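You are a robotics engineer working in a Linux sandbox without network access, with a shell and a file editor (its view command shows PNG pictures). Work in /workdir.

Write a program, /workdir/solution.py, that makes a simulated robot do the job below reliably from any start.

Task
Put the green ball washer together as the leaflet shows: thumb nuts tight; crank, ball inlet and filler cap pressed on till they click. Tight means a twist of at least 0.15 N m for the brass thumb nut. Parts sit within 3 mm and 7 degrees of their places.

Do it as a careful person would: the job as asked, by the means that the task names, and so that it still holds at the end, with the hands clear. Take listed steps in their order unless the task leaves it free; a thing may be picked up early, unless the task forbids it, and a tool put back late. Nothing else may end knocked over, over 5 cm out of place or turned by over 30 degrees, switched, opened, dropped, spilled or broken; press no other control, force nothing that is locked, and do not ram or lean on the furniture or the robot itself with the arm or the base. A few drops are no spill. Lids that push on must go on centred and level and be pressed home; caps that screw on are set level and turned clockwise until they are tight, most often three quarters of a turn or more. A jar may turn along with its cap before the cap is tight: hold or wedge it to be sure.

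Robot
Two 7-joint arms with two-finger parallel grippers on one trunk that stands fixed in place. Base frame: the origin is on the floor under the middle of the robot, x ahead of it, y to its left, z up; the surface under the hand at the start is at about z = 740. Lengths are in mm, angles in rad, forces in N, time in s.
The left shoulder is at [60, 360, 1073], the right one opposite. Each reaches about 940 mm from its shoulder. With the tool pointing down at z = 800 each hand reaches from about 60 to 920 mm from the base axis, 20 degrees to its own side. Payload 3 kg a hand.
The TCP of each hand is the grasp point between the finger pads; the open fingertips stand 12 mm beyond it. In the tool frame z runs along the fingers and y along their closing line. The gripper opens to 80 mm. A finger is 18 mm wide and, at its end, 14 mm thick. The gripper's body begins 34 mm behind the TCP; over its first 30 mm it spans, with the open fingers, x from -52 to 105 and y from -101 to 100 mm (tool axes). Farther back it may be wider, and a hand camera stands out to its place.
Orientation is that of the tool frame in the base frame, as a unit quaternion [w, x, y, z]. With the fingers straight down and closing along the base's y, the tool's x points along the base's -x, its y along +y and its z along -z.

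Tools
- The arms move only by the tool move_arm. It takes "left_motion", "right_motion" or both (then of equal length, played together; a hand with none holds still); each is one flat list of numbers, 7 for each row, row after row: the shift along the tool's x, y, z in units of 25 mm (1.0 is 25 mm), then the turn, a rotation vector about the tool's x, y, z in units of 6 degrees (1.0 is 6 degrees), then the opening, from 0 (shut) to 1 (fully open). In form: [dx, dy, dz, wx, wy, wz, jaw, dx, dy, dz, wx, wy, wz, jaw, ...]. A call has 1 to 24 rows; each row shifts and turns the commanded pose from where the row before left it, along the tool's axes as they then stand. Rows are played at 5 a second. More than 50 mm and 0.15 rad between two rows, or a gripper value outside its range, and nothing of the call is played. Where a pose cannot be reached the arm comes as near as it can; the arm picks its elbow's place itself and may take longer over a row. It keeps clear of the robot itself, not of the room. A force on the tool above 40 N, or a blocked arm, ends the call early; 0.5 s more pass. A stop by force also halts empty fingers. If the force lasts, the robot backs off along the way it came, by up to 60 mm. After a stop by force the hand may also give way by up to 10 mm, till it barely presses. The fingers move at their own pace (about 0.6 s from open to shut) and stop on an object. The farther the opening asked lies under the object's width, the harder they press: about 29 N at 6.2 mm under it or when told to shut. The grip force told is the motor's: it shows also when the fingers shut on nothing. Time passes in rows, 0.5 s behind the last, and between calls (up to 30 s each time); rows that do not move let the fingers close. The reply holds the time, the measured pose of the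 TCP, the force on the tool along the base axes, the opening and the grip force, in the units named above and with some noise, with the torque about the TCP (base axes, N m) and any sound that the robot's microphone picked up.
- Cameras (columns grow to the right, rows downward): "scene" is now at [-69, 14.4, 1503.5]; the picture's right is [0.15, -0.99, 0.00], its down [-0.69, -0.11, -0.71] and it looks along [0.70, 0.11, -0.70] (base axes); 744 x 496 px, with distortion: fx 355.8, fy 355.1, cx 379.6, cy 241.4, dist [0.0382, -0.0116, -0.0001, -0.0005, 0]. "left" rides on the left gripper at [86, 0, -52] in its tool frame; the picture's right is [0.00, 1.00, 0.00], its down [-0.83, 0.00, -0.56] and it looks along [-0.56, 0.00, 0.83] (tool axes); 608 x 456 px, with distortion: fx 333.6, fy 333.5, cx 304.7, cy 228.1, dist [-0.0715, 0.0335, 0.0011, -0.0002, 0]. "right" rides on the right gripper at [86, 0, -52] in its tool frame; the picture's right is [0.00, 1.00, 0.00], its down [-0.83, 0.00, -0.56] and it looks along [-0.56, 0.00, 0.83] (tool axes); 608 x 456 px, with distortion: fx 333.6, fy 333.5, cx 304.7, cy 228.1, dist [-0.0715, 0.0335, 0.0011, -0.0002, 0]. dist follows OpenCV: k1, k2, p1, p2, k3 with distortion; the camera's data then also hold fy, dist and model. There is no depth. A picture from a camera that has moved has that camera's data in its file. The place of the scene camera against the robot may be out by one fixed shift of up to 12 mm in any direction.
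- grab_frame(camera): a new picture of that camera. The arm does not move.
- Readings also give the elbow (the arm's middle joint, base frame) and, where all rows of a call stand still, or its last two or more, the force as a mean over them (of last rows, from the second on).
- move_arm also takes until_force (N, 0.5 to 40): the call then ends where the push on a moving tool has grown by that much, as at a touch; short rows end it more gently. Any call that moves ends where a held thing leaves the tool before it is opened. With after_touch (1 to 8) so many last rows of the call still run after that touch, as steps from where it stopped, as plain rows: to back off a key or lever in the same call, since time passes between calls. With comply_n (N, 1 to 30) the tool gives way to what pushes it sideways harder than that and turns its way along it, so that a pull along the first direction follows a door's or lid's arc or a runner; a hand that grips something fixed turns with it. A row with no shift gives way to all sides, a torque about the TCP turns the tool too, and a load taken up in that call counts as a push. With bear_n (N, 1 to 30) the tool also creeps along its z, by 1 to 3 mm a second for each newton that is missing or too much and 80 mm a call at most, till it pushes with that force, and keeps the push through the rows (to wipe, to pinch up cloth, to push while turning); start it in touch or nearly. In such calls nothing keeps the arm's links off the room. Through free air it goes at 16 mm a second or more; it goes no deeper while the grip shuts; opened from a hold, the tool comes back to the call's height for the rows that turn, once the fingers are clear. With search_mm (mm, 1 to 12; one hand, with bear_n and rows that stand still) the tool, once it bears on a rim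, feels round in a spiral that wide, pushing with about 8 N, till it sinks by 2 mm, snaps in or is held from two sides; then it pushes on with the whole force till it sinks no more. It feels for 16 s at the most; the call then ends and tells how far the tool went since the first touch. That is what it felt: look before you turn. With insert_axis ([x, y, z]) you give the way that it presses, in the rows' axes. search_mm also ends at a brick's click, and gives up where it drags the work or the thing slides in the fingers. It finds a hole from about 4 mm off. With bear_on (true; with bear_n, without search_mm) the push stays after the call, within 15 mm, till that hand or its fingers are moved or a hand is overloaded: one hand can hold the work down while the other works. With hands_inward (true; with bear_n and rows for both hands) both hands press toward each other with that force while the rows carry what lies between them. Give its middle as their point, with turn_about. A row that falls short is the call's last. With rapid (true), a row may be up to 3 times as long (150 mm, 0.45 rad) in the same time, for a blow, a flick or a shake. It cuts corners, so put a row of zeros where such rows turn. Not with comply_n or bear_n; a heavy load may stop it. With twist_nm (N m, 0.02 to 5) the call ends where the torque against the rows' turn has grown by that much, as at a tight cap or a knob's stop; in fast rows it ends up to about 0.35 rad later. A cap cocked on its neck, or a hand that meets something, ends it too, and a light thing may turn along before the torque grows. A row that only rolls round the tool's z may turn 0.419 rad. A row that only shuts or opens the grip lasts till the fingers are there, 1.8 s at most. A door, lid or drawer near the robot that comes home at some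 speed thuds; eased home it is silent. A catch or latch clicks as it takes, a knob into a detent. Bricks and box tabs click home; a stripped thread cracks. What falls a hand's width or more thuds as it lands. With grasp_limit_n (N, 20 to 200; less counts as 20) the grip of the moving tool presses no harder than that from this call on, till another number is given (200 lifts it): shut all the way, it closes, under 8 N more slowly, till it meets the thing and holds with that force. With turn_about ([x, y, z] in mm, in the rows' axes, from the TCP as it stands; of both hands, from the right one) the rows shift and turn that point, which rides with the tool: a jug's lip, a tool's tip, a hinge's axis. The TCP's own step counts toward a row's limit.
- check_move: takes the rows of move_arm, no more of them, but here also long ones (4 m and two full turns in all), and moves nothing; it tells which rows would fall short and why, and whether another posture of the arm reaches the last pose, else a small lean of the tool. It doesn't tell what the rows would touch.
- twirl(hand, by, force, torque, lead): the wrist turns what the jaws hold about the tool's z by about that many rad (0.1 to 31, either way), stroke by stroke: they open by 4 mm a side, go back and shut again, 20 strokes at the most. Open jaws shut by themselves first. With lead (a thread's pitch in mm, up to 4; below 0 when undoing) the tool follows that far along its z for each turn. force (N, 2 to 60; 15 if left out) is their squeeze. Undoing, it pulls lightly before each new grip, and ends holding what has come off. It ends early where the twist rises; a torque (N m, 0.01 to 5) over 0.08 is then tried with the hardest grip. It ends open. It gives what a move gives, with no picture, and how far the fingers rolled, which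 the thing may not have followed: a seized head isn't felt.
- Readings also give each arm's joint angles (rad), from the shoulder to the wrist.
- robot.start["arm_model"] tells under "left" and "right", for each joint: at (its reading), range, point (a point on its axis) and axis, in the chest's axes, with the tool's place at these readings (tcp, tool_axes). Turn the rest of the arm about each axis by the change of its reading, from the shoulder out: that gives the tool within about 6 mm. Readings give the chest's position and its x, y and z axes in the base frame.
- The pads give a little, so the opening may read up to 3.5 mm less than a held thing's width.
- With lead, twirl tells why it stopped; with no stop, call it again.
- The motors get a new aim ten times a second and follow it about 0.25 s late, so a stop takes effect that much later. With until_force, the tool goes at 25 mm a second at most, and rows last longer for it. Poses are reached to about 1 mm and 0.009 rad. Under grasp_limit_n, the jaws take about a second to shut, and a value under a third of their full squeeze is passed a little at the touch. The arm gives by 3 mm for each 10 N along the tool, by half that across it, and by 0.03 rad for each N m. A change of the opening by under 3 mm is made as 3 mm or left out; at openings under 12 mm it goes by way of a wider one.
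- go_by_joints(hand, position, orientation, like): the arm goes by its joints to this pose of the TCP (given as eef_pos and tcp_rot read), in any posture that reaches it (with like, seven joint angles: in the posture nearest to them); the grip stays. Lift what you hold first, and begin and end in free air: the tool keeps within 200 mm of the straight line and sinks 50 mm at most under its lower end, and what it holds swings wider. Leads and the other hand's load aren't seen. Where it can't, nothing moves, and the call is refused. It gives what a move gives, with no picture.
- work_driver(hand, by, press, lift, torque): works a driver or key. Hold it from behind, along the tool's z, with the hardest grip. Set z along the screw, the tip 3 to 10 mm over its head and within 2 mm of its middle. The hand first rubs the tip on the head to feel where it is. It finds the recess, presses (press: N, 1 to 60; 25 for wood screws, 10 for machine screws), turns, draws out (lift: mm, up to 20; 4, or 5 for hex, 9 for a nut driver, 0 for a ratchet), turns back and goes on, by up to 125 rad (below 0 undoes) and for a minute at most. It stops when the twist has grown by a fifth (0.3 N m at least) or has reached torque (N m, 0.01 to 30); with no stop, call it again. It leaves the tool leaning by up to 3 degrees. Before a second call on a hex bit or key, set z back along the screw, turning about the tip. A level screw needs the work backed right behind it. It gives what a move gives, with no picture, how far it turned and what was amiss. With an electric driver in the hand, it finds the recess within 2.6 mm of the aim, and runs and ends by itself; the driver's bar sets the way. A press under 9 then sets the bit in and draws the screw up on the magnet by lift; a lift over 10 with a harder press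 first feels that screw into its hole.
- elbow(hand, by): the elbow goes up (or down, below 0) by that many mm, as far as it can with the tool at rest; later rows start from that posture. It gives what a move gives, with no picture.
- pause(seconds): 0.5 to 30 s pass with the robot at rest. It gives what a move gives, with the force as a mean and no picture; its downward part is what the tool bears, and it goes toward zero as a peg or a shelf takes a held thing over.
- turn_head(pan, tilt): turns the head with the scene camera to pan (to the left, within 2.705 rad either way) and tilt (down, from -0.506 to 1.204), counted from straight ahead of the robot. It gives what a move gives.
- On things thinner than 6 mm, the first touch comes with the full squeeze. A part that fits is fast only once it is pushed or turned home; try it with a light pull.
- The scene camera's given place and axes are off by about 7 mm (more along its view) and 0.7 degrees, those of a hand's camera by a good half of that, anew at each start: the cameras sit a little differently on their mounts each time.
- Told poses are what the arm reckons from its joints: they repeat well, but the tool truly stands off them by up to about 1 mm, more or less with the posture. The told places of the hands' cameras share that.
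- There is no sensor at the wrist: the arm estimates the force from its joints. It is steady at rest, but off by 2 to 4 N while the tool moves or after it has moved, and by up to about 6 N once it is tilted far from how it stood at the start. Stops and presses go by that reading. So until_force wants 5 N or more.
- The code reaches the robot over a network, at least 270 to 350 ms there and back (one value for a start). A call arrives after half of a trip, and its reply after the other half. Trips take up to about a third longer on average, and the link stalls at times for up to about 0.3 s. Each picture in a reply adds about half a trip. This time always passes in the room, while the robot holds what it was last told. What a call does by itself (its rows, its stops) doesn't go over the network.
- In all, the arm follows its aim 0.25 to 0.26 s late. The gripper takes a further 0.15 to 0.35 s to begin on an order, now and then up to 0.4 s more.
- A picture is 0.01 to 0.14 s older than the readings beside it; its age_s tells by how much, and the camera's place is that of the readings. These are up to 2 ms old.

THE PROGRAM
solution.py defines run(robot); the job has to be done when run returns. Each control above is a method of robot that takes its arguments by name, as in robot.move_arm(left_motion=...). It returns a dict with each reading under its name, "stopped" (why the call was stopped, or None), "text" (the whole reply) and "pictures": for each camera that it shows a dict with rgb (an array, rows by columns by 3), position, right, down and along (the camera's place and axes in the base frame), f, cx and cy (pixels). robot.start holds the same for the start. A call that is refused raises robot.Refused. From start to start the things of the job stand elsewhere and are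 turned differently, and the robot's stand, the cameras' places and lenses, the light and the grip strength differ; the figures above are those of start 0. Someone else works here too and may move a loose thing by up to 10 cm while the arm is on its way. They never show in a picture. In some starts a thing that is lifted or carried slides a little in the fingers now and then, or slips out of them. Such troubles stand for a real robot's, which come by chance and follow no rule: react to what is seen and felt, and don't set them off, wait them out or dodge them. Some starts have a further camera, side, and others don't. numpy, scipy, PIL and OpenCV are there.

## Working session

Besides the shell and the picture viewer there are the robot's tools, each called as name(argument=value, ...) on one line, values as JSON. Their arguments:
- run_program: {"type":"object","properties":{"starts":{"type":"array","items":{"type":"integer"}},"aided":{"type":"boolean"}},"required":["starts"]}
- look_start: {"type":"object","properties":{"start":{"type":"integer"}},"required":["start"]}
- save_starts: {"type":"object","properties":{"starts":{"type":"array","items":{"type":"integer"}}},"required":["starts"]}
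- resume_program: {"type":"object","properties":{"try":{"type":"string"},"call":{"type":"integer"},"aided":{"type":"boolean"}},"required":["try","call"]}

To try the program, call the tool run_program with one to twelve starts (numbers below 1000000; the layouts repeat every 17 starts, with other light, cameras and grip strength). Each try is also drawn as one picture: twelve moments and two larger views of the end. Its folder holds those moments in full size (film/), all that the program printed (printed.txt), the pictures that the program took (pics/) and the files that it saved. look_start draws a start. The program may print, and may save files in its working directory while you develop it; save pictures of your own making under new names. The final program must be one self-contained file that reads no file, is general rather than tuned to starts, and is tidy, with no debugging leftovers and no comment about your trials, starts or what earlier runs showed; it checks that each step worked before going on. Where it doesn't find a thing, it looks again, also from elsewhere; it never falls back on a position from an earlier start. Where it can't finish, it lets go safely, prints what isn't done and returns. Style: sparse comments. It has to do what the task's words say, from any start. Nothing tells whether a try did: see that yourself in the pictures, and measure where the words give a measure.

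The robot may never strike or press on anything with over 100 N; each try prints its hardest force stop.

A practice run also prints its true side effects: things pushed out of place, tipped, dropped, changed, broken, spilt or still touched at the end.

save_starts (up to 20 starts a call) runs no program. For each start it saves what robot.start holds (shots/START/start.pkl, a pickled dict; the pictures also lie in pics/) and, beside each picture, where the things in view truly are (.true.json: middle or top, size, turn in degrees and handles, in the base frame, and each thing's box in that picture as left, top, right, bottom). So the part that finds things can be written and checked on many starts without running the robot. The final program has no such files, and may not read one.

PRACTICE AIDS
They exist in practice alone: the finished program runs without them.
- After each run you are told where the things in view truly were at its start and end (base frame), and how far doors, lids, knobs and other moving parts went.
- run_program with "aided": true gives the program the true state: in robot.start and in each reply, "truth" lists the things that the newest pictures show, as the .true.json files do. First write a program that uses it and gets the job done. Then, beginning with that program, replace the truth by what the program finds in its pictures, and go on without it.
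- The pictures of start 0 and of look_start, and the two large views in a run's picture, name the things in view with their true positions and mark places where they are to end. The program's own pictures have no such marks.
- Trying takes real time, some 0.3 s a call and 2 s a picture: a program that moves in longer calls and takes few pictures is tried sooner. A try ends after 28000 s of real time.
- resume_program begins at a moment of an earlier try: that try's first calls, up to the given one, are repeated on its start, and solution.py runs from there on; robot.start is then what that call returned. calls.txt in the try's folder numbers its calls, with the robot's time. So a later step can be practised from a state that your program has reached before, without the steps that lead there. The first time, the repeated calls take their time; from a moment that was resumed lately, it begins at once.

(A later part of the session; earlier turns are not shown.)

```bash
cd /workdir; cat src/c_*.py src/d_*.py
```

```text
# ---------------------------------------------------------------- pictures

def blur(image, sigma):
    return cv2.GaussianBlur(image, (0, 0), sigma)


def disc(radius):
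    return cv2.getStructuringElement(cv2.MORPH_ELLIPSE, (2 * round(radius) + 1,) * 2)


class View:
    """One picture with its lens and the pose of its camera."""

    def __init__(self, picture, level=740.0):
        self.rgb = np.asarray(picture['rgb'])[..., :3]
        self.size = np.array(self.rgb.shape[1::-1])
        self.focal = np.array([picture['f'], picture.get('fy', picture['f'])])
        self.centre = np.array([picture['cx'], picture['cy']])
        self.lens = np.array(picture.get('dist', np.zeros(5)), float)
        self.pose = self.told = pose_of(picture['position'], np.transpose([picture[k] for k in ('right', 'down', 'along')]))
        self.level = level
        self.blockers = []
        tone = self.rgb.astype(np.float32)
        self.tone = blur(tone * np.float32(120 / np.percentile(tone, 70)), 0.6)

    def local(self, T):
        return inv(self.pose) @ T

    def project(self, points):
        """Pixels of points given in the camera's axes."""
        n = points[..., :2] / np.maximum(points[..., 2:], 1.0)
        x, y = n[..., 0], n[..., 1]
        k1, k2, p1, p2, k3 = self.lens
        r = np.minimum(x * x + y * y, 2.0)
        skew = np.stack([2 * p1 * x * y + p2 * (r + 2 * x * x), p1 * (r + 2 * y * y) + 2 * p2 * x * y], -1)
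        pixels = (n * (1 + r * (k1 + r * (k2 + r * k3)))[..., None] + skew) * self.focal + self.centre
        return np.clip(pixels, -9000, 9000)

    def pixels(self, points):
        return self.project(apply(inv(self.pose), points))

    def on_level(self, pixels, z):
        K = np.array([[self.focal[0], 0, self.centre[0]], [0, self.focal[1], self.centre[1]], [0, 0, 1]])
        n = cv2.undistortPoints(np.asarray(pixels, float).reshape(-1, 1, 2), K, self.lens).reshape(-1, 2)
        rays = np.c_[n, np.ones(len(n))] @ self.pose[:3, :3].T
        return self.pose[:3, 3] + rays * (z - self.pose[2, 3]) / np.minimum(rays[:, 2:], -1e-3)

    def shows(self, points, but=None):
        """Which points in the camera's axes lie in the picture with nothing known in front of them."""
        uv = self.project(points)
        ok = (points[:, 2] > 20) & (uv > 3).all(1) & (uv < self.size - 4).all(1)
        rays = unit(points)
        for owner, solid, T in self.blockers:
            if owner is not but:
                middle = apply(T, solid.middle)
                near = ok & (np.linalg.norm(np.cross(rays, middle), axis=1) < solid.radius)
                if near.any():
                    back = inv(T)
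                    ok[near] = ~solid.hides(back[:3, 3], apply(back, points[near]))
        return ok

    def paint(self, canvas, solid, T, colour=None, origin=(0, 0), zoom=1.0):
        """Draws a solid at T in the camera's axes, far pieces first."""
        points = apply(T, solid.corners)
        uv = np.round((self.project(points) - origin) * zoom * 8).astype(np.int32)
        pieces = zip(np.split(points, solid.cuts), np.split(uv, solid.cuts), solid.colours)
        for piece, corners, own in sorted(pieces, key=lambda p: -np.linalg.norm(p[0], axis=1).min()):
            if piece[:, 2].max() > 20:
                cv2.fillConvexPoly(canvas, cv2.convexHull(corners), colour or own, shift=3)
        for outline, normal, own in solid.prints:
            if (inv(T)[:3, 3] - outline[0]) @ normal > 0:
                corners = np.round((self.project(apply(T, outline)) - origin) * zoom * 8).astype(np.int32)
                cv2.fillConvexPoly(canvas, corners, colour or own, shift=3)
        return canvas

    def sample(self, image, pixels):
        uv = np.ascontiguousarray(pixels, np.float32).reshape(len(pixels), -1, 2)
        values = cv2.remap(image, uv, None, cv2.INTER_LINEAR, borderMode=cv2.BORDER_REPLICATE)
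        return values.reshape(pixels.shape[:-1] + image.shape[2:])

    @cached_property
    def colours(self):
        """The colour class of each pixel, judged against the table top near it."""
        log = np.log(blur(self.tone, 0.7) + 8)
        look = np.dstack([log[..., 0] - log[..., 1], log[..., 2] - log[..., 1], log.mean(2)])
        coarse = cv2.resize(look, None, fx=0.125, fy=0.125, interpolation=cv2.INTER_AREA)
        grid = np.mgrid[:coarse.shape[0], :coarse.shape[1]][::-1].reshape(2, -1).T * 8 + 3.5
        ground = self.on_level(grid, self.level).reshape(coarse.shape)
        bare = (np.abs(ground[..., 0] - 700) < 200) & (np.abs(ground[..., 1] - 80) < 520)
        bare &= (np.abs(coarse[..., :2] - (0.04, -0.12)) < 0.22).all(2) & (coarse[..., 2] > 4.2)
        table = np.float32([0.06, -0.13, 4.8])
        for band in (1.0, 0.1, 0.05):
            bare &= (np.abs(coarse - table) < (band, band, 5 * band)).all(2)
            table = np.median(coarse[bare], 0) if bare.sum() > 20 else table
        weight = bare[..., None].astype(np.float32)
        nearby = blur((coarse - table) * weight, 3) / (blur(weight, 3)[..., None] + 0.02)
        red, blue, light = np.moveaxis(look - table - cv2.resize(nearby, tuple(self.size)), 2, 0)
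        slope = np.hypot(*np.gradient(look[..., 2]))
        scale = self.focal[0] / max(self.pose[2, 3] - self.level, 100)
        odd = ((light > 0.1) | (blue > 0.055) | (slope > 0.045)).astype(np.uint8)
        odd = cv2.erode(cv2.morphologyEx(odd, cv2.MORPH_CLOSE, disc(2.5 * scale)), disc(1))
        dark = cv2.morphologyEx((light < -0.62).astype(np.uint8), cv2.MORPH_OPEN, disc(1.2 * scale))
        classes = np.where(odd, PALE, TABLE).astype(np.uint8)
        classes[(blue < -0.13) & (red > 0.06)] = WOOD
        classes[(dark > 0) & (blue > -0.1)] = BLACK
        classes[(blue < -0.42) & (red > -0.2)] = YELLOW
        classes[red < -0.3] = GREEN
        classes[(blue > 0.4) & (red < -0.25)] = BLUE
        classes[(red > 0.45) & (blue > -0.3)] = RED
        return classes

    @cached_property
    def grain(self):
        """The direction of the edge at each pixel as a doubled angle, its length telling how clear it is."""
        down, right = np.gradient(blur(self.tone, 0.5), axis=(0, 1))
        xx, yy, xy = (right * right).sum(2), (down * down).sum(2), (right * down).sum(2)
        power = xx + yy
        return np.dstack([xx - yy, 2 * xy]) / (power + 4 * np.sqrt(power) + 6)[..., None]

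    def find_edges(self, pixels, normals, reach):
        """Offset along each normal to the likeliest edge in reach, and how clear that edge is."""
        steps = np.arange(-reach - 1.5, reach + 1.6, 0.5)
        line = pixels[:, None] + steps[:, None] * normals[:, None]
        across = normals[:, None, ::-1] * (1.2, -1.2)
        profile = sum(self.sample(self.tone, line + k * across) for k in (-1, 0, 1)) / 3
        slope = np.linalg.norm(profile[:, 4:] - profile[:, :-4], axis=2) / 2
        left, mid, right = slope[:, :-2], slope[:, 1:-1], slope[:, 2:]
        steps = steps[3:-3]
        score = ((mid >= left) & (mid > right)) * mid / (mid + 12) * np.exp(-(steps / reach) ** 2)
        row, best = np.arange(len(mid)), score.argmax(1)
        left, mid, right = left[row, best], mid[row, best], right[row, best]
        offset = steps[best] + 0.25 * np.clip((right - left) / np.maximum(2 * mid - left - right, 1e-6), -1, 1)
        return offset, (score[row, best] > 0) * mid ** 2 / (mid ** 2 + 25)


def edge_scores(view, owner, solid, poses):
    """How well each of many like poses, in the camera's axes, lays the solid's edges along the picture's."""
    T = poses[len(poses) // 2]
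    points, along, rounding = solid.seen_edges(inv(T)[:3, 3])
    keep = np.flatnonzero(view.shows(apply(T, points), owner))
    if len(keep) < 8:
        return 1e-6 * (np.arange(len(poses)) == len(poses) // 2)
    keep = keep[np.linspace(0, len(keep) - 1, min(len(keep), 130)).astype(int)]
    uv, ahead = (view.project(p @ poses[:, :3, :3].transpose(0, 2, 1) + poses[:, None, :3, 3])
                 for p in (points[keep], points[keep] + 0.2 * along[keep]))
    x, y = np.moveaxis(unit(ahead - uv), 2, 0)
    grain, weight = view.sample(view.grain, uv), np.where(rounding[keep], 0.5, 1)
    return (grain[..., 0] * (y * y - x * x) - grain[..., 1] * 2 * x * y) @ weight / weight.sum()


def match_edges(view, owner, solid, T, reach):
    """Pairs the visible edges of a solid, at T in the camera's axes, with edges in the picture."""
    points, along, rounding = solid.seen_edges(inv(T)[:3, 3])
    keep = view.shows(apply(T, points), owner)
    points, along, rounding, outline = points[keep], along[keep], rounding[keep], rounding[keep] == 0
    uv = view.project(apply(T, points))
    direction = view.project(apply(T, points + 0.2 * along)) - uv
    normals = unit(direction)[:, ::-1] * (1, -1)
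    if len(points) == 0:
        return points, uv, normals, np.zeros(0), np.zeros(0)
    offset, clear = view.find_edges(uv, normals, reach)
    spacing = np.linalg.norm(direction, axis=1) * solid.step / 0.2
    weight = np.minimum(1, spacing / 2.5) / (1 + (rounding * view.focal[0] / apply(T, points)[:, 2]) ** 4)
    pairs = cKDTree(uv).query_pairs(reach + 1.5 + np.median(spacing) / 2, output_type='ndarray')
    a, b = np.r_[pairs, pairs[:, ::-1]].T
    gap = ((uv[b] - uv[a]) * normals[a]).sum(1)
    twin = (np.abs((normals[a] * normals[b]).sum(1)) > 0.9) & (np.abs(gap) < reach + 1.5)
    twin &= np.linalg.norm(np.cross(points[b] - points[a], along[a]), axis=1) > 1.2
    a, b, gap = a[twin], b[twin], gap[twin]
    # Edges that lie this close merge: the picture's edge may be anywhere between them.
    low, high = np.zeros((2, len(uv)))
    np.minimum.at(low, a, gap)
    np.maximum.at(high, a, gap)
    offset = offset - 0.8 * np.clip(offset, np.maximum(low, -3), np.minimum(high, 3))
    weight[a] *= 0.6
    weight[a[outline[b] & ~outline[a]]] *= 0.15
    return points, uv + offset[:, None] * normals, normals, clear, weight


def fit_edges(sightings, slack, reaches=(6, 4, 2.5, 2), start=None):
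    """Fits x so that each (view, owner, solid, pose(x) in the camera's axes) lies on the picture's edges.

    slack is how far each number of x may be from zero. Returns x and, for each sighting,
    the share of its edges that were found in place.
    """
    slack = np.asarray(slack, float)
    x = np.zeros(len(slack)) if start is None else np.array(start, float)
    for reach in reaches:
        matches = [match_edges(view, owner, solid, pose(x), reach) for view, owner, solid, pose in sightings]
        clear, weight = (np.concatenate([m[k] for m in matches]) for k in (3, 4))

        def misses(x):
            return np.concatenate([((s[0].project(apply(s[3](x), m[0])) - m[1]) * m[2]).sum(1)
                                   for s, m in zip(sightings, matches)])

        miss = misses(x)
        J = np.stack([(misses(x + 0.01 * e) - miss) / 0.01 for e in np.eye(len(x))], 1)
        step = np.zeros(len(x))
        for scale in (0.8, 0.5, 0.3, 0.25, 0.25):
            w = clear * weight / (1 + ((miss + J @ step) / (scale * reach)) ** 2) ** 2
            step = -np.linalg.solve((J.T * w) @ J + np.diag(slack ** -2), (J.T * w) @ miss + x / slack ** 2)
        x = x + step
    hits = weight * np.minimum(1, 2 * clear) * (np.abs(miss + J @ step) < 1.0)
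    ends = np.cumsum([len(m[3]) for m in matches])[:-1]
    return x, [h.sum() / (w.sum() + 2) for h, w in zip(np.split(hits, ends), np.split(weight, ends))]


def fit_pose(view, thing, T, slack, reaches=(4, 2.5, 2), about=None):
    """Fits a thing near T in the camera's axes, moving it along the axes of a frame (its own at its middle if none)."""
    solid = thing.kind.solid
    about = T @ shift(*solid.middle) if about is None else about
    rest = inv(about) @ T
    x, (share,) = fit_edges([(view, thing, solid, lambda x: about @ twist(x) @ rest)], slack, reaches)
    return about @ twist(x) @ rest, share


# ---------------------------------------------------------------- the kit

UPRIGHT = np.eye(4)
HALF_TURN = (UPRIGHT, rz(180))
ROUND = tuple(rz(yaw) for yaw in range(0, 360, 15))

# A way to lie on the table: the part's pose, the colour it is then sought by, and what it rests in.
Stand = namedtuple('Stand', 'pose colour rest')


class Kind:
    """A sort of part: its shape, how it may lie (the usual way first) and how it is held.

    grips are sure enough to fit it with; spare grips only serve to move it or turn it over;
    alike are the turns that leave it looking the same.
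    """

    def __init__(self, name, solid, count=0, stands=(), grips=(), spare=(), alike=(UPRIGHT,)):
        self.name, self.solid, self.count = name, solid, count
        self.stands, self.grips, self.spare, self.alike = stands, grips, spare, alike

    @cached_property
    def skewed(self):
        """For each way to lie, grips from all sides that serve to get it into the open."""
        grips = []
        for stand, _, rest in self.stands:
            corners = apply(stand, self.solid.corners)
            for yaw in self.headings(stand, 15) if rest is None else ():
                low, high = (f(corners @ rz(yaw)[:3, :3], 0) for f in (np.min, np.max))
                at, width = inv(stand) @ rz(yaw) @ shift(*(low + high)[:2] / 2), high[1] - low[1]
                grips += [Grip(grip.pose, width, grip.cost + 12, stand[2, :3])
                          for grip in from_above(high[2] / 2 - 4, width, [0], (0, 18, -18, 32, -32, 42, -42, -50), at) if width < 68]
        return grips

    def headings(self, pose, step):
        """The headings in which it looks different when it lies like that."""
        up = pose[2, :3]
        return np.arange(0, 360 / sum(up @ T[:3, :3] @ up > 0.999 for T in self.alike), step)

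    def spins(self, pose):
        return len(self.headings(pose, 30)) > 1

    def nearest(self, pose, other):
        """Of the poses that look the same as this one, the one nearest to the other."""
        return min((pose @ T for T in self.alike), key=lambda T: angle(T, other))


class Thing:
    """A thing on the table; its state is 'fixed', 'loose', 'held' or 'seated'."""

    def __init__(self, kind, pose, state, rest=None):
        self.kind, self.pose, self.state, self.rest = kind, pose, state, rest
        self.range = np.inf

    @property
    def middle(self):
        return apply(self.pose, self.kind.solid.middle)


class Grip:
    """The tool's pose on a part, the width between the fingers, and how much the grip is shunned.

    In a skewed grip the part may turn as the fingers close; it must lie with a certain side up.
    """

    def __init__(self, pose, width, cost=0.0, up=None):
        self.pose, self.width, self.cost, self.up, self.skewed = pose, width, cost, up, up is not None


class Seat:
    """A part's place on the tub.

    entry is how high above it the part first meets the washer, drop how far it may be left
    to slide by itself, short how far from home it may stop till it is pressed or screwed on,
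    press tells whether it must click, asides are the offsets with which to try it in turn,
    and turns are the ways round in which it may sit.
    """

    def __init__(self, name, kind, pose, entry, drop=0.0, short=0.0, press=False, way=Z, asides=(0 * Z,) * 3, turns=None):
        self.name, self.kind, self.pose, self.way, self.asides = name, kind, pose, way, asides
        self.entry, self.drop, self.short, self.press = entry, drop, short, press
        self.turns = turns or kind.alike
        self.thing = self.arm = None
        self.fast = self.done = False
        self.searches = 0


def lying(solid, colour, *turns):
    return [Stand(shift(z=-apply(T, solid.corners)[:, 2].min()) @ T, colour, None) for T in (UPRIGHT, *turns)]


def from_above(floor, width, yaws, tilts=spread(30, 10), at=UPRIGHT, cost=0.0):
    """Grips whose fingertips reach down to a height over a place on the part."""
    return [Grip(at @ shift(z=floor + 12 * np.cos(rad(tilt)) + 9.5 * abs(np.sin(rad(tilt)))) @ rz(yaw) @ ry(-tilt) @ DOWN,
                 width, cost + abs(tilt) / 10) for yaw in yaws for tilt in tilts]


def all_round(solid, width, at):
    """Grips that close along the y of a place on the part, from every side, with the fingertips short of its far faces."""
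    corners = apply(inv(at), solid.corners)
    low, high = corners.min(0) + 1.2, corners.max(0) - 1.2
    grips = []
    for side in (quarter + slant for quarter in range(0, 360, 90) for slant in (0, 18, 33, 42, 48, 57, 72)):
        back, across = ry(side)[:3, 2], 9.5 * np.abs(ry(side)[:3, 0])
        tip = np.where(back > 0.5, np.maximum(-8 * back, low + across), -8 * back)
        tip = np.where(back < -0.5, np.minimum(tip, high - across), tip)
        grips += [Grip(at @ shift(*tip + 12 * back) @ ry(side) @ DOWN @ T, width, 6) for T in HALF_TURN]
    return [grip for grip in grips if bare_hand(width + 9).clearance(grip.pose, solid.cloud, -np.inf) > 2.5]


def pad_kind():
    s = make_pad()
    grips = from_above(46, 50, (0, 180), spread(40, 10)) + from_above(47, 4, (90, -90), cost=4)
    return Kind('brush pad', s, 2, lying(s, BLUE, ry(90), ry(-90)), grips, all_round(s, 50, shift(z=42)))


def bearing_kind(name, s, grips):
    middle = shift(*s.middle)
    spare = all_round(s, 13.8, middle) + all_round(s, 33.6, middle @ rz(90))
    return Kind(name, s, 2, lying(s, s.colours[0], rx(90), rx(180), ry(90)), grips, spare, HALF_TURN)


def round_kind(name, s, count, width, level, grips, turns, alike=ROUND):
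    return Kind(name, s, count, lying(s, s.colours[0], *turns), grips, all_round(s, width, shift(z=level)), alike)


def roller_kind():
    s = make_roller()
    return Kind('roller', s, 1, [Stand(shift(z=32), PALE, CRADLE), *lying(s, PALE)],
                [Grip(T @ shift(z=18.5) @ DOWN, 44) for T in HALF_TURN], alike=tuple(ry(spin) for spin in range(0, 360, 10)))


def crank_kind():
    s = make_crank()
    grips = [grip for side in (90, -90) for grip in from_above(-7, 19.4, (90, -90), spread(20, 10), shift(0, -39.5, -42) @ ry(side))]
    spare = [grip for side in (90, -90) for grip in from_above(-7, 20.4, (0, 180), at=shift(0, -10.2, 0) @ ry(side), cost=6)]
    return Kind('crank', s, 1, lying(s, RED, ry(-90), ry(90))[1:], grips, spare)


def lid_kind():
    s = make_lid()
    grips = from_above(8, 70.6, (0, 180), spread(10, 10), shift(6)) + from_above(8, 14, (90, -90), [0], shift(6))
    return Kind('lid', s, 1, lying(s, GREEN), grips)


def sign_kind():
    s = make_sign()
    grips = from_above(50, 60, (0, 180), spread(40, 10)) + from_above(50, 4, (90, -90), cost=4) + all_round(s, 60, shift(z=48))
    return Kind('sign', s, 1, [Stand(shift(z=5), WOOD, STAND), *lying(s, PALE, ry(90), ry(-90))[1:]], grips)


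CRADLE = Kind('cradle', make_rest(WOOD, (-33, 33, -41, 41, 0, 5), (15, 23, -41, 41, 5, 11), (-23, -15, -41, 41, 5, 11)))
STAND = Kind('stand', make_rest(WOOD, (-20, 20, -40, 40, 0, 5), (2.5, 9, -40, 40, 5, 22), (-9, -2.5, -40, 40, 5, 22)))
TUB, LEAFLET = Kind('tub', make_tub()), Kind('leaflet', make_leaflet())
PAD, ROLLER, CRANK, LID, SIGN = pad_kind(), roller_kind(), crank_kind(), lid_kind(), sign_kind()
LOWER = bearing_kind('lower bearing', make_bearing(16, PALE, lambda z: 16 - z),
                     from_above(5, 13.8, [0]) + from_above(3, 33.6, [90]) + from_above(8, 33.6, [90], spread(30, 5), cost=5))
UPPER = bearing_kind('upper bearing', make_bearing(31, BLACK, lambda z: z),
                     from_above(15, 13.8, [0], spread(40, 10)) + from_above(17, 33.6, [90]))
NUT = round_kind('thumb nut', make_nut(), 4, 22, 6,
                 from_above(3, 22, [0], [0]) + from_above(3, 22, [0], (-24, -16, -8, 8, 16, 24), cost=16),
                 [ry(90)], ROUND + tuple(T @ shift(z=12) @ rx(180) for T in ROUND))
INLET = round_kind('ball inlet', make_inlet(), 1, 58, 18, from_above(12, 58, [0], spread(20, 10)), [ry(90), ry(180)])
CAP = round_kind('filler cap', make_cap(), 1, 30, 13, from_above(10, 30, [0]), [ry(90), ry(180)])
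PARTS = (LID, ROLLER, SIGN, CRANK, INLET, PAD, CAP, NUT, UPPER, LOWER)
FINGER, FINGER_MARKS = make_finger(), make_finger_marks()


def leaflet_order():
    """The seats in the order of the leaflet's steps."""
    sides = (('right', -1), ('left', 1))
    return [
        *(Seat(f'{end} brush pad', PAD, rz(yaw) @ shift(81.3, 0, 38.5), 62, drop=24) for end, yaw in (('far', 0), ('near', 180))),
        *(Seat(f'{side} lower bearing', LOWER, shift(-0.4, 52.5 * y, 52), 48, drop=16) for side, y in sides),
        Seat('roller', ROLLER, shift(z=67.4), 38, drop=4, asides=np.outer((0, 1.3, -1.3, 2.5, -2.5), Y)),
        *(Seat(f'{side} upper bearing', UPPER, shift(-0.4, 52.5 * y, 68), 32, drop=10, asides=np.outer((0.5, 1.4, 2.3), y * Y))
          for side, y in sides),
        Seat('crank', CRANK, shift(0, -68.4, 67.4) @ ry(-90), 14, short=6, press=True, way=-Y, turns=(UPRIGHT, ry(180))),
        Seat('lid', LID, shift(z=99.8), 17),
        *(Seat(f'{end} {side} thumb nut', NUT, shift(75 * x, 63 * y, 104.8), 12, short=8.5)
          for end, x in (('near', -1), ('far', 1)) for side, y in sides[::-x]),
        Seat('filler cap', CAP, shift(55, 0, 97.8), 7, short=4, press=True),
        Seat('ball inlet', INLET, shift(-47, 0, 97.8), 7, short=4, press=True),
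        Seat('sign', SIGN, shift(5.95, 0, 104.8), 20),
    ]
```

```bash
cd /workdir; cat src/e_*.py src/f_*.py
```

```text
# ---------------------------------------------------------------- finding things

SUITS = np.eye(SLATE + 1, dtype=np.float32)    # how well a colour of a model goes with each colour class
SUITS[PALE, BLACK], SUITS[SLATE, [BLUE, PALE, BLACK]] = 0.6, (1, 0.7, 0.7)

# A thing as it may be in a picture, how well its colours suit, and the share of its edges found.
Match = namedtuple('Match', 'thing colour share')


def slide_template(view, pieces, masks, box):
    """Slides the picture of (solid, pose) pieces over a box of pixels.

    masks[c] tells how well each pixel suits colour c, masks[TABLE] how well it suits the surround.
    Returns the best score and the shift in pixels that gives it.
    """
    local = [(solid, view.local(T)) for solid, T in pieces]
    uv = np.concatenate([view.project(apply(T, solid.corners)) for solid, T in local])
    scale = view.focal[0] / max(apply(local[-1][1], local[-1][0].middle)[2], 30)
    zoom = min(1.0, 70 / np.ptp(uv, axis=0).max())
    rim = max(2.0, 3 * scale * zoom)
    origin = np.floor(uv.min(0) - (rim + 2) / zoom)
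    width, height = np.ceil((uv.max(0) - origin) * zoom + rim + 3).astype(int)
    drawn = np.zeros((height, width), np.uint8)
    for solid, T in local:
        view.paint(drawn, solid, T, origin=origin, zoom=zoom)
    body = (drawn > 0).astype(np.uint8)
    ring = cv2.dilate(body, disc(rim)) - body
    low, high = np.floor(np.multiply(box, zoom)).astype(int)
    warp = np.c_[np.eye(2) / zoom, origin + low / zoom]
    total = 0
    areas = np.bincount(drawn.ravel())
    shares = np.sqrt(areas) / np.sqrt(areas[1:]).sum()
    for colour in np.flatnonzero(areas):
        shape = ring / max(ring.sum(), 1) if colour == TABLE else (drawn == colour) * shares[colour] / areas[colour]
        crop = cv2.warpAffine(masks[colour], warp, tuple(high - low + (width, height)),
                              flags=cv2.INTER_LINEAR | cv2.WARP_INVERSE_MAP, borderValue=0.4 * (colour != TABLE))
        total = total + cv2.matchTemplate(crop, shape.astype(np.float32), cv2.TM_CCORR)
    _, best, _, at = cv2.minMaxLoc(total)
    return best, (at + low) / zoom


def slide_pose(view, pieces, T, masks, box):
    """The score and the pose of the best match near T, for pieces given relative to T."""
    score, pixels = slide_template(view, [(solid, T @ P) for solid, P in pieces], masks, box)
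    middle = apply(T @ pieces[-1][1], pieces[-1][0].middle)
    return score, shift(*view.on_level(view.pixels(middle) + pixels, middle[2])[0] - middle) @ T


def blobs(mask, least):
    count, _, stats, centres = cv2.connectedComponentsWithStats(mask.astype(np.uint8))
    return [(centres[i], stats[i]) for i in np.argsort(-stats[:, 4]) if i and stats[i, 4] >= least]


class Sight:
    """What a view holds beyond the things that are already accounted for."""

    def __init__(self, view, known):
        self.view = view
        self.drawn = np.zeros(view.size[::-1], np.uint8)
        self.covered = np.zeros_like(self.drawn)
        for owner, solid, T in view.blockers:
            if not isinstance(owner, Thing):
                view.paint(self.covered, solid, T, 1)
        for thing in known:
            self.account(thing)

    def account(self, thing):
        self.view.paint(self.drawn, thing.kind.solid, self.view.local(thing.pose))

    def spare(self, colour):
        """Pixels of a colour that no known thing explains."""
        own = self.drawn > 0 if colour in (PALE, BLACK) else SUITS[self.drawn, colour] > 0
        taken = cv2.dilate(own.astype(np.uint8) | self.covered, disc(2))
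        return (self.view.colours == colour) & (taken == 0)

    def masks(self, solid, key):
        """How well each pixel suits each colour of a solid, and the surround of one that is sought by a key colour."""
        classes = self.view.colours
        unsure = 0.45 * ((self.covered > 0) | (self.drawn > 0) & (classes != TABLE))
        masks = {}
        for colour in {*solid.colours, WOOD, RED}:
            suits = sum(SUITS[colour, seen] * self.spare(seen) for seen in np.flatnonzero(SUITS[colour]))
            masks[colour] = np.maximum(suits, unsure).astype(np.float32)
        spill = self.spare(key)
        if key == PALE:
            spill = cv2.morphologyEx(spill.astype(np.uint8), cv2.MORPH_OPEN, disc(2))
        masks[TABLE] = -spill.astype(np.float32)
        return masks


def settle(view, owner, solid, T, spins=True, reach=4.0):
    """Fits a thing that lies on the table; returns its pose and the share of its edges found."""
    middle = shift(*apply(T, solid.middle))
    before, after = view.local(middle), inv(middle) @ T
    step = max(0.6, 1.2 * before[2, 3] / view.focal[0], reach / 7)
    swing = np.degrees(1.5 * step / solid.radius)
    moves = twists(spread(reach, step), spread(reach, step), 0, 0, 0, spread(max(7, 3 * swing) * spins, swing))
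    middle = middle @ moves[edge_scores(view, owner, solid, before @ moves @ after).argmax()]

    def pose(x):
        return middle @ shift(x[0], x[1]) @ rz(x[2]) @ after

    slack = (4, 4, 8 if spins else 0.01)
    x, (share,) = fit_edges([(view, owner, solid, lambda x: view.local(pose(x)))], slack, (3, 2, 2))
    return pose(x), share


def in_sight(view, owner, solid, T):
    """The share of a solid's near side that the view shows."""
    local = view.local(T)
    return view.shows(apply(local, solid.seen_skin(inv(local)[:3, 3], 120)[:, :3]), owner).mean()


def likeness(view, owner, solid, T):
    """The share of a solid's visible skin that has its colour in the picture."""
    skin = solid.seen_skin(inv(T)[:3, 3])
    points = apply(T, skin[:, :3])
    keep = view.shows(points, owner)
    u, v = np.round(view.project(points[keep])).astype(int).T
    seen, own = view.colours[v, u], skin[keep, 6].astype(int)
    return ((SUITS[own, seen] > 0) | (own == PALE) & (seen != TABLE) & (seen != GREEN)).sum() / (keep.sum() + 2)


def spot(sight, kind, stand, level, allowed):
    """Matches for a part that lies in a certain way at a certain height, among what a sight leaves unexplained."""
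    view, solid, masks = sight.view, kind.solid, None
    scale = view.focal[0] / (view.pose[2, 3] - view.level)
    seeds = cv2.morphologyEx(sight.spare(stand.colour).astype(np.uint8), cv2.MORPH_OPEN, disc(max(1, 1.4 * scale)))
    middle = apply(stand.pose, solid.middle)
    pieces = ([(stand.rest.solid, np.eye(4))] if stand.rest else []) + [(solid, stand.pose)]
    for centre, (left, top, width, height, area) in blobs(seeds, 25):
        at = view.on_level(centre, level + middle[2])[0]
        extent = 2 * solid.radius * view.focal[0] / np.linalg.norm(at - view.pose[:3, 3])
        if not allowed(at, 40) or not 0.02 < area / extent ** 2 < 4:
            continue
        masks = masks or sight.masks(solid, stand.colour)
        reach = np.array([width, height]) / 2 + extent * (0.4 if kind in (CRANK, SIGN) else 0.15)
        tries = [slide_pose(view, pieces, shift(*at[:2], level) @ rz(yaw) @ shift(*-middle[:2]), masks, (-reach, reach))
                 for yaw in kind.headings(stand.pose, 15)]
        tries.sort(key=lambda t: -t[0])
        for score, T in tries[:4]:
            if score > max(0.3, tries[0][0] - 0.12):
                T = slide_pose(view, pieces, T, masks, ((-6, -6), (6, 6)))[1]
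                T, share = settle(view, None, solid, T @ stand.pose, kind.spins(stand.pose))
                base = T @ inv(stand.pose)
                if allowed(apply(T, solid.middle), 0):
                    thing = Thing(kind, T, 'loose', stand.rest and Thing(stand.rest, base, 'fixed'))
                    yield Match(thing, slide_pose(view, pieces, base, masks, ((0, 0), (0, 0)))[0], share)


def face_flag(view, thing):
    """Turns the sign's pose round if the red flag shows on its blank side, or fails to show on its face."""
    eye = inv(view.local(thing.pose))[:3, 3]
    facing = thing.pose if eye[0] < 0 else thing.pose @ rz(180)
    points = apply(view.local(facing), np.array([(-2.1, y, z) for y in (0, -3, -6) for z in (52, 54, 56)]))
    if abs(unit(eye - 54 * Z)[0]) > 0.3 and view.shows(points, thing).all():
        u, v = np.round(view.project(points)).astype(int).T
        thing.pose = facing if np.mean(view.colours[v, u] == RED) > 0.3 else facing @ rz(180)


def find_tub(view):
    """The tub in a view from afar, told from the lid by its yellow label."""
    masks = {c: (view.colours == c).astype(np.float32) for c in (GREEN, YELLOW)}
    masks[PALE], masks[TABLE] = np.full_like(masks[GREEN], 0.5), -masks[GREEN]
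    pieces, found = [(TUB.solid, np.eye(4))], []
    for centre, _ in blobs(view.colours == YELLOW, 40)[:6]:
        label = view.on_level(centre, view.level + 60)[0]
        if within_reach(label):
            reach = 25 * view.focal / np.linalg.norm(label - view.pose[:3, 3])
            found += [slide_pose(view, pieces, shift(*label[:2], view.level) @ rz(yaw) @ shift(90), masks, (-reach, reach))
                      for yaw in spread(48, 4)]
    score, T = max(found, key=lambda f: f[0], default=(0, None))
    return T if score > 0.55 else None


def find_leaflet(view, tub):
    """The leaflet behind the tub, by its outline and its twelve figures."""
    light = np.log(view.tone[..., 0] + 8)
    ink = np.minimum(blur(cv2.morphologyEx(light, cv2.MORPH_CLOSE, disc(9)) - light, 1.5), 0.5)
    figures, gaps = (apply(ry(25), np.array([(0, y, z) for y in columns for z in (43, 129, 216)]))
                     for columns in ((-147, -48, 50, 149), (-198, -97, 1, 99, 198)))
    found = []
    for yaw in spread(20, 2):
        poses = tub.pose @ shift(200) @ twists(spread(90, 4), spread(300, 5), 0, 0, 0, yaw)
        dark, blank = (view.sample(ink, view.pixels(points @ poses[0, :3, :3].T + poses[:, None, :3, 3])).mean(1)
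                       for points in (figures, gaps))
        score = edge_scores(view, None, LEAFLET.solid, view.local(poses)) + 2 * (dark - blank)
        found.append((score.max(), poses[score.argmax()]))
    return max(found, key=lambda f: f[0])[1]


def within_reach(point, margin=0):
    return 400 - margin < point[0] < 980 + margin and -620 - margin < point[1] < 720 + margin


# ---------------------------------------------------------------- arms

WRIST_BACK, WRIST_ASIDE, WRIST_BALL = 207.0, 88.0, 62.0


class Trouble(Exception):
    """A step did not work out."""


class Chain:
    """The joints of one arm."""

    def __init__(self, model, chest):
        self.rest, self.limits = np.array(model['at']), np.array(model['range'])
        self.limits[3, 0] = 0.48
        self.points = apply(chest, np.array(model['point']))
        self.axes = unit(np.array(model['axis']) @ chest[:3, :3].T)
        self.tool = chest @ pose_of(model['tcp'], np.transpose(model['tool_axes']))

    def frames(self, q):
        turns = Rotation.from_rotvec(((q - self.rest)[..., None] * self.axes).reshape(-1, 3)).as_matrix().reshape(-1, 7, 3, 3)
        R, t, points, axes = np.tile(np.eye(3), (len(q), 1, 1)), np.zeros((len(q), 3)), [], []
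        for i in range(7):
            points.append(R @ self.points[i] + t)
            axes.append(R @ self.axes[i])
            R = R @ turns[:, i]
            t = points[-1] - R @ self.points[i]
        return R @ self.tool[:3, :3], R @ self.tool[:3, 3] + t, np.stack(points, 1), np.stack(axes, 1)

    def pose(self, q):
        R, t, _, _ = self.frames(q[None])
        return pose_of(t[0], R[0])

    def clearance(self, T, cloud):
        """The gap between a cloud and the balls that enclose the wrist and the near end of the forearm."""
        along, neck = T[:3, 2], apply(T, -WRIST_BACK * Z)
        home = self.points[1] - neck
        inward = unit(home - along * (home @ along))
        knuckle, across = neck + WRIST_ASIDE * inward, np.cross(along, inward)
        forearm = unit(self.points[1] + 130 * Z - knuckle)
        centres = [neck + 20 * along, neck - 45 * along, neck + 44 * inward + 12 * along]
        centres += [knuckle + ahead * forearm + aside * across for ahead in (0, 80, 170) for aside in (-65, 0, 65)]
        high = cloud[cloud[:, 2] > np.min(centres, 0)[2] - WRIST_BALL - 30]
        return cdist(high, centres).min(initial=np.inf) - WRIST_BALL

    def solve(self, goals):
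        """Joint angles, elbow up, for each tool pose, and a cost that is infinite where it is out of reach."""
        goals = np.reshape(goals, (-1, 4, 4))
        q = np.tile([0, 0.4, 0, 1.5, 0, 1.2, 0.0], (len(goals), 1))
        away = goals[:, :3, 3] - self.points[0]
        q[:, 0] = np.arctan2(away[:, 1], away[:, 0]) * self.axes[0, 2]
        R, _, _, axes = self.frames(q)
        q[:, 6] = np.arctan2((np.cross(R[..., 0], goals[:, :3, 0]) * axes[:, 6]).sum(1), (R[..., 0] * goals[:, :3, 0]).sum(1))
        free = [0, 1, 3, 4, 5, 6]
        for _ in range(22):
            R, p, points, axes = self.frames(q)
            miss = np.c_[(goals[:, :3, 3] - p) / 300, Rotation.from_matrix(goals[:, :3, :3] @ R.transpose(0, 2, 1)).as_rotvec()]
            J = np.concatenate([np.cross(axes, p[:, None] - points) / 300, axes], 2)[:, free]
            step = np.linalg.solve(J @ J.transpose(0, 2, 1) + 1e-3 * np.eye(6), J @ miss[..., None])[..., 0]
            q[:, free] += step / np.maximum(1, np.abs(step).max(1, keepdims=True) / 0.4)
            q[:, :6] = np.clip(q[:, :6], *self.limits[:6].T)
        q[:, 6] = (q[:, 6] - self.limits[6].mean() + np.pi) % (2 * np.pi) + self.limits[6].mean() - np.pi
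        room = np.minimum(q - self.limits[:, 0], self.limits[:, 1] - q).min(1)
        cost = 40 * np.maximum(0, 0.5 - room) + 2 * np.abs(q[:, 4]) + 0.8 * np.abs(q[:, 6])
        return q, np.where((np.linalg.norm(miss, axis=1) < 0.003) & (room > 0.12), cost, np.inf)


def line(start, goal, speed, turn_rate=38.0):
    """Poses along a straight move, one for each fifth of a second."""
    count = max(1, int(np.ceil(5 * max(distance(start, goal) / speed, angle(start, goal) / turn_rate))))
    steps = np.r_[0.35, 0.7, np.ones(count - 2), 0.7, 0.35] if speed > 40 and count > 1 else np.ones(count)
    return [between(start, goal, part) for part in np.cumsum(steps) / steps.sum()]


class Arm:
    """One arm: what it reads, where its camera sits and what it holds."""

    def __init__(self, robot, name):
        self.robot, self.name = robot, name
        start = robot.start
        self.side = 1 if name == 'left' else -1
        self.chain = Chain(start['arm_model'][name], pose_of(start['chest position'], np.transpose(start['chest axes'])))
        self.read(start)
        self.aim, self.jaw = self.pose, 80.0
        self.mount, self.camera_error = inv(self.pose) @ View(start['pictures'][name]).told, np.eye(4)
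        self.bias = np.zeros(3)
        self.held = self.grip = self.width = self.origin = self.first_look = None
        self.parked = self.clicked = False

    def read(self, reply):
        w, *xyz = reply[self.name + '_tcp_rot']
        self.pose = pose_of(reply[self.name + '_eef_pos'], Rotation.from_quat([*xyz, w]).as_matrix())
        self.force = np.array(reply[self.name + '_wrist_force'])
        self.moment = np.array(reply[self.name + '_moment'])
        self.opening = reply[self.name + '_opening']
        self.joints = np.array(reply[self.name + '_joint angles'])
        if re.search('heard:.*(snap|click)', reply['text']):
            self.clicked = True
        return reply

    def lost_grip(self):
        return self.opening < 0.7 * self.width - 1

    @property
    def hand(self):
        return Hand(max(self.jaw, self.opening), self.held and (self.held.kind.solid, self.grip))

    def play(self, poses, touching=False, **how):
        """Runs through poses, one a row, from the pose last aimed at. Returns why it stopped early, or None."""
        for first in range(0, len(poses), 24):
            path = [self.aim, *poses[first:first + 24]]
            steps = [inv(a) @ b for a, b in zip(path, path[1:])]
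            rows = [float(v) for step in steps for v in (*step[:3, 3] / 25, *rotvec(step) / rad(6), self.jaw / 80)]
            try:
                stopped = self.read(self.robot.move_arm(**{self.name + '_motion': rows}, **how))['stopped']
            except self.robot.Refused as refusal:
                raise Trouble(f'a move was refused: {refusal}') from None
            if stopped:
                fine = [between(a, b, part) for a, b in zip(path, path[1:]) for part in np.linspace(0, 1, 12)]
                near = min(fine, key=lambda T: distance(T, self.pose) + angle(T, self.pose))
                self.aim = near if 'until_force' in how and distance(near, self.pose) < 3 else self.pose
            elif not touching and (distance(path[-1], self.pose) > 6 or angle(path[-1], self.pose) > 5):
                self.aim, stopped = self.pose, 'fell short'
            else:
                self.aim = between(path[-1], self.pose, 0 if touching else 0.4)
            if self.held and ('left the tool' in str(stopped) or self.lost_grip()):
                self.opening = 0.0
                raise Trouble(f'the {self.held.kind.name} slipped out of the fingers')
            if stopped:
                return stopped
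        return None

    def move(self, goal, speed=120.0, **how):
        return self.play(line(self.aim, goal, speed), **how)

    def feel(self, goal, force=12.0, speed=25.0):
        """Moves slowly till a touch; returns how far from the goal it ended."""
        self.move(goal, speed, touching=True, until_force=force)
        return distance(self.pose, goal)

    def search(self, way, width):
        """Feels round on a rim for the hole."""
        self.play([self.aim] * 3, True, bear_n=8, search_mm=width, insert_axis=[float(v) for v in way @ self.aim[:3, :3]])
        self.aim = self.pose

    def rise(self, height):
        clear = shift(z=min(height, 20)) @ self.aim
        self.play(line(self.aim, clear, 30) + line(clear, shift(z=height) @ self.aim, 80))

    def set_jaw(self, opening):
        if opening != self.jaw:
            self.jaw = float(np.clip(opening, 0, 80))
            self.play([self.aim], touching=True)

    def line_up(self, goal, way):
        """Comes to a goal from one side till the reading is in line with it, since the arm sticks in tiny moves."""
        aim = goal
        for _ in range(4):
            back = shift(*5 * way) @ aim
            self.play(line(self.aim, back, 25) + line(back, aim, 25), touching=True)
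            miss = np.cross(way, np.cross((goal - self.pose)[:3, 3], way))
            if np.linalg.norm(miss) < 0.35:
                break
            aim = shift(*0.7 * miss) @ aim
```

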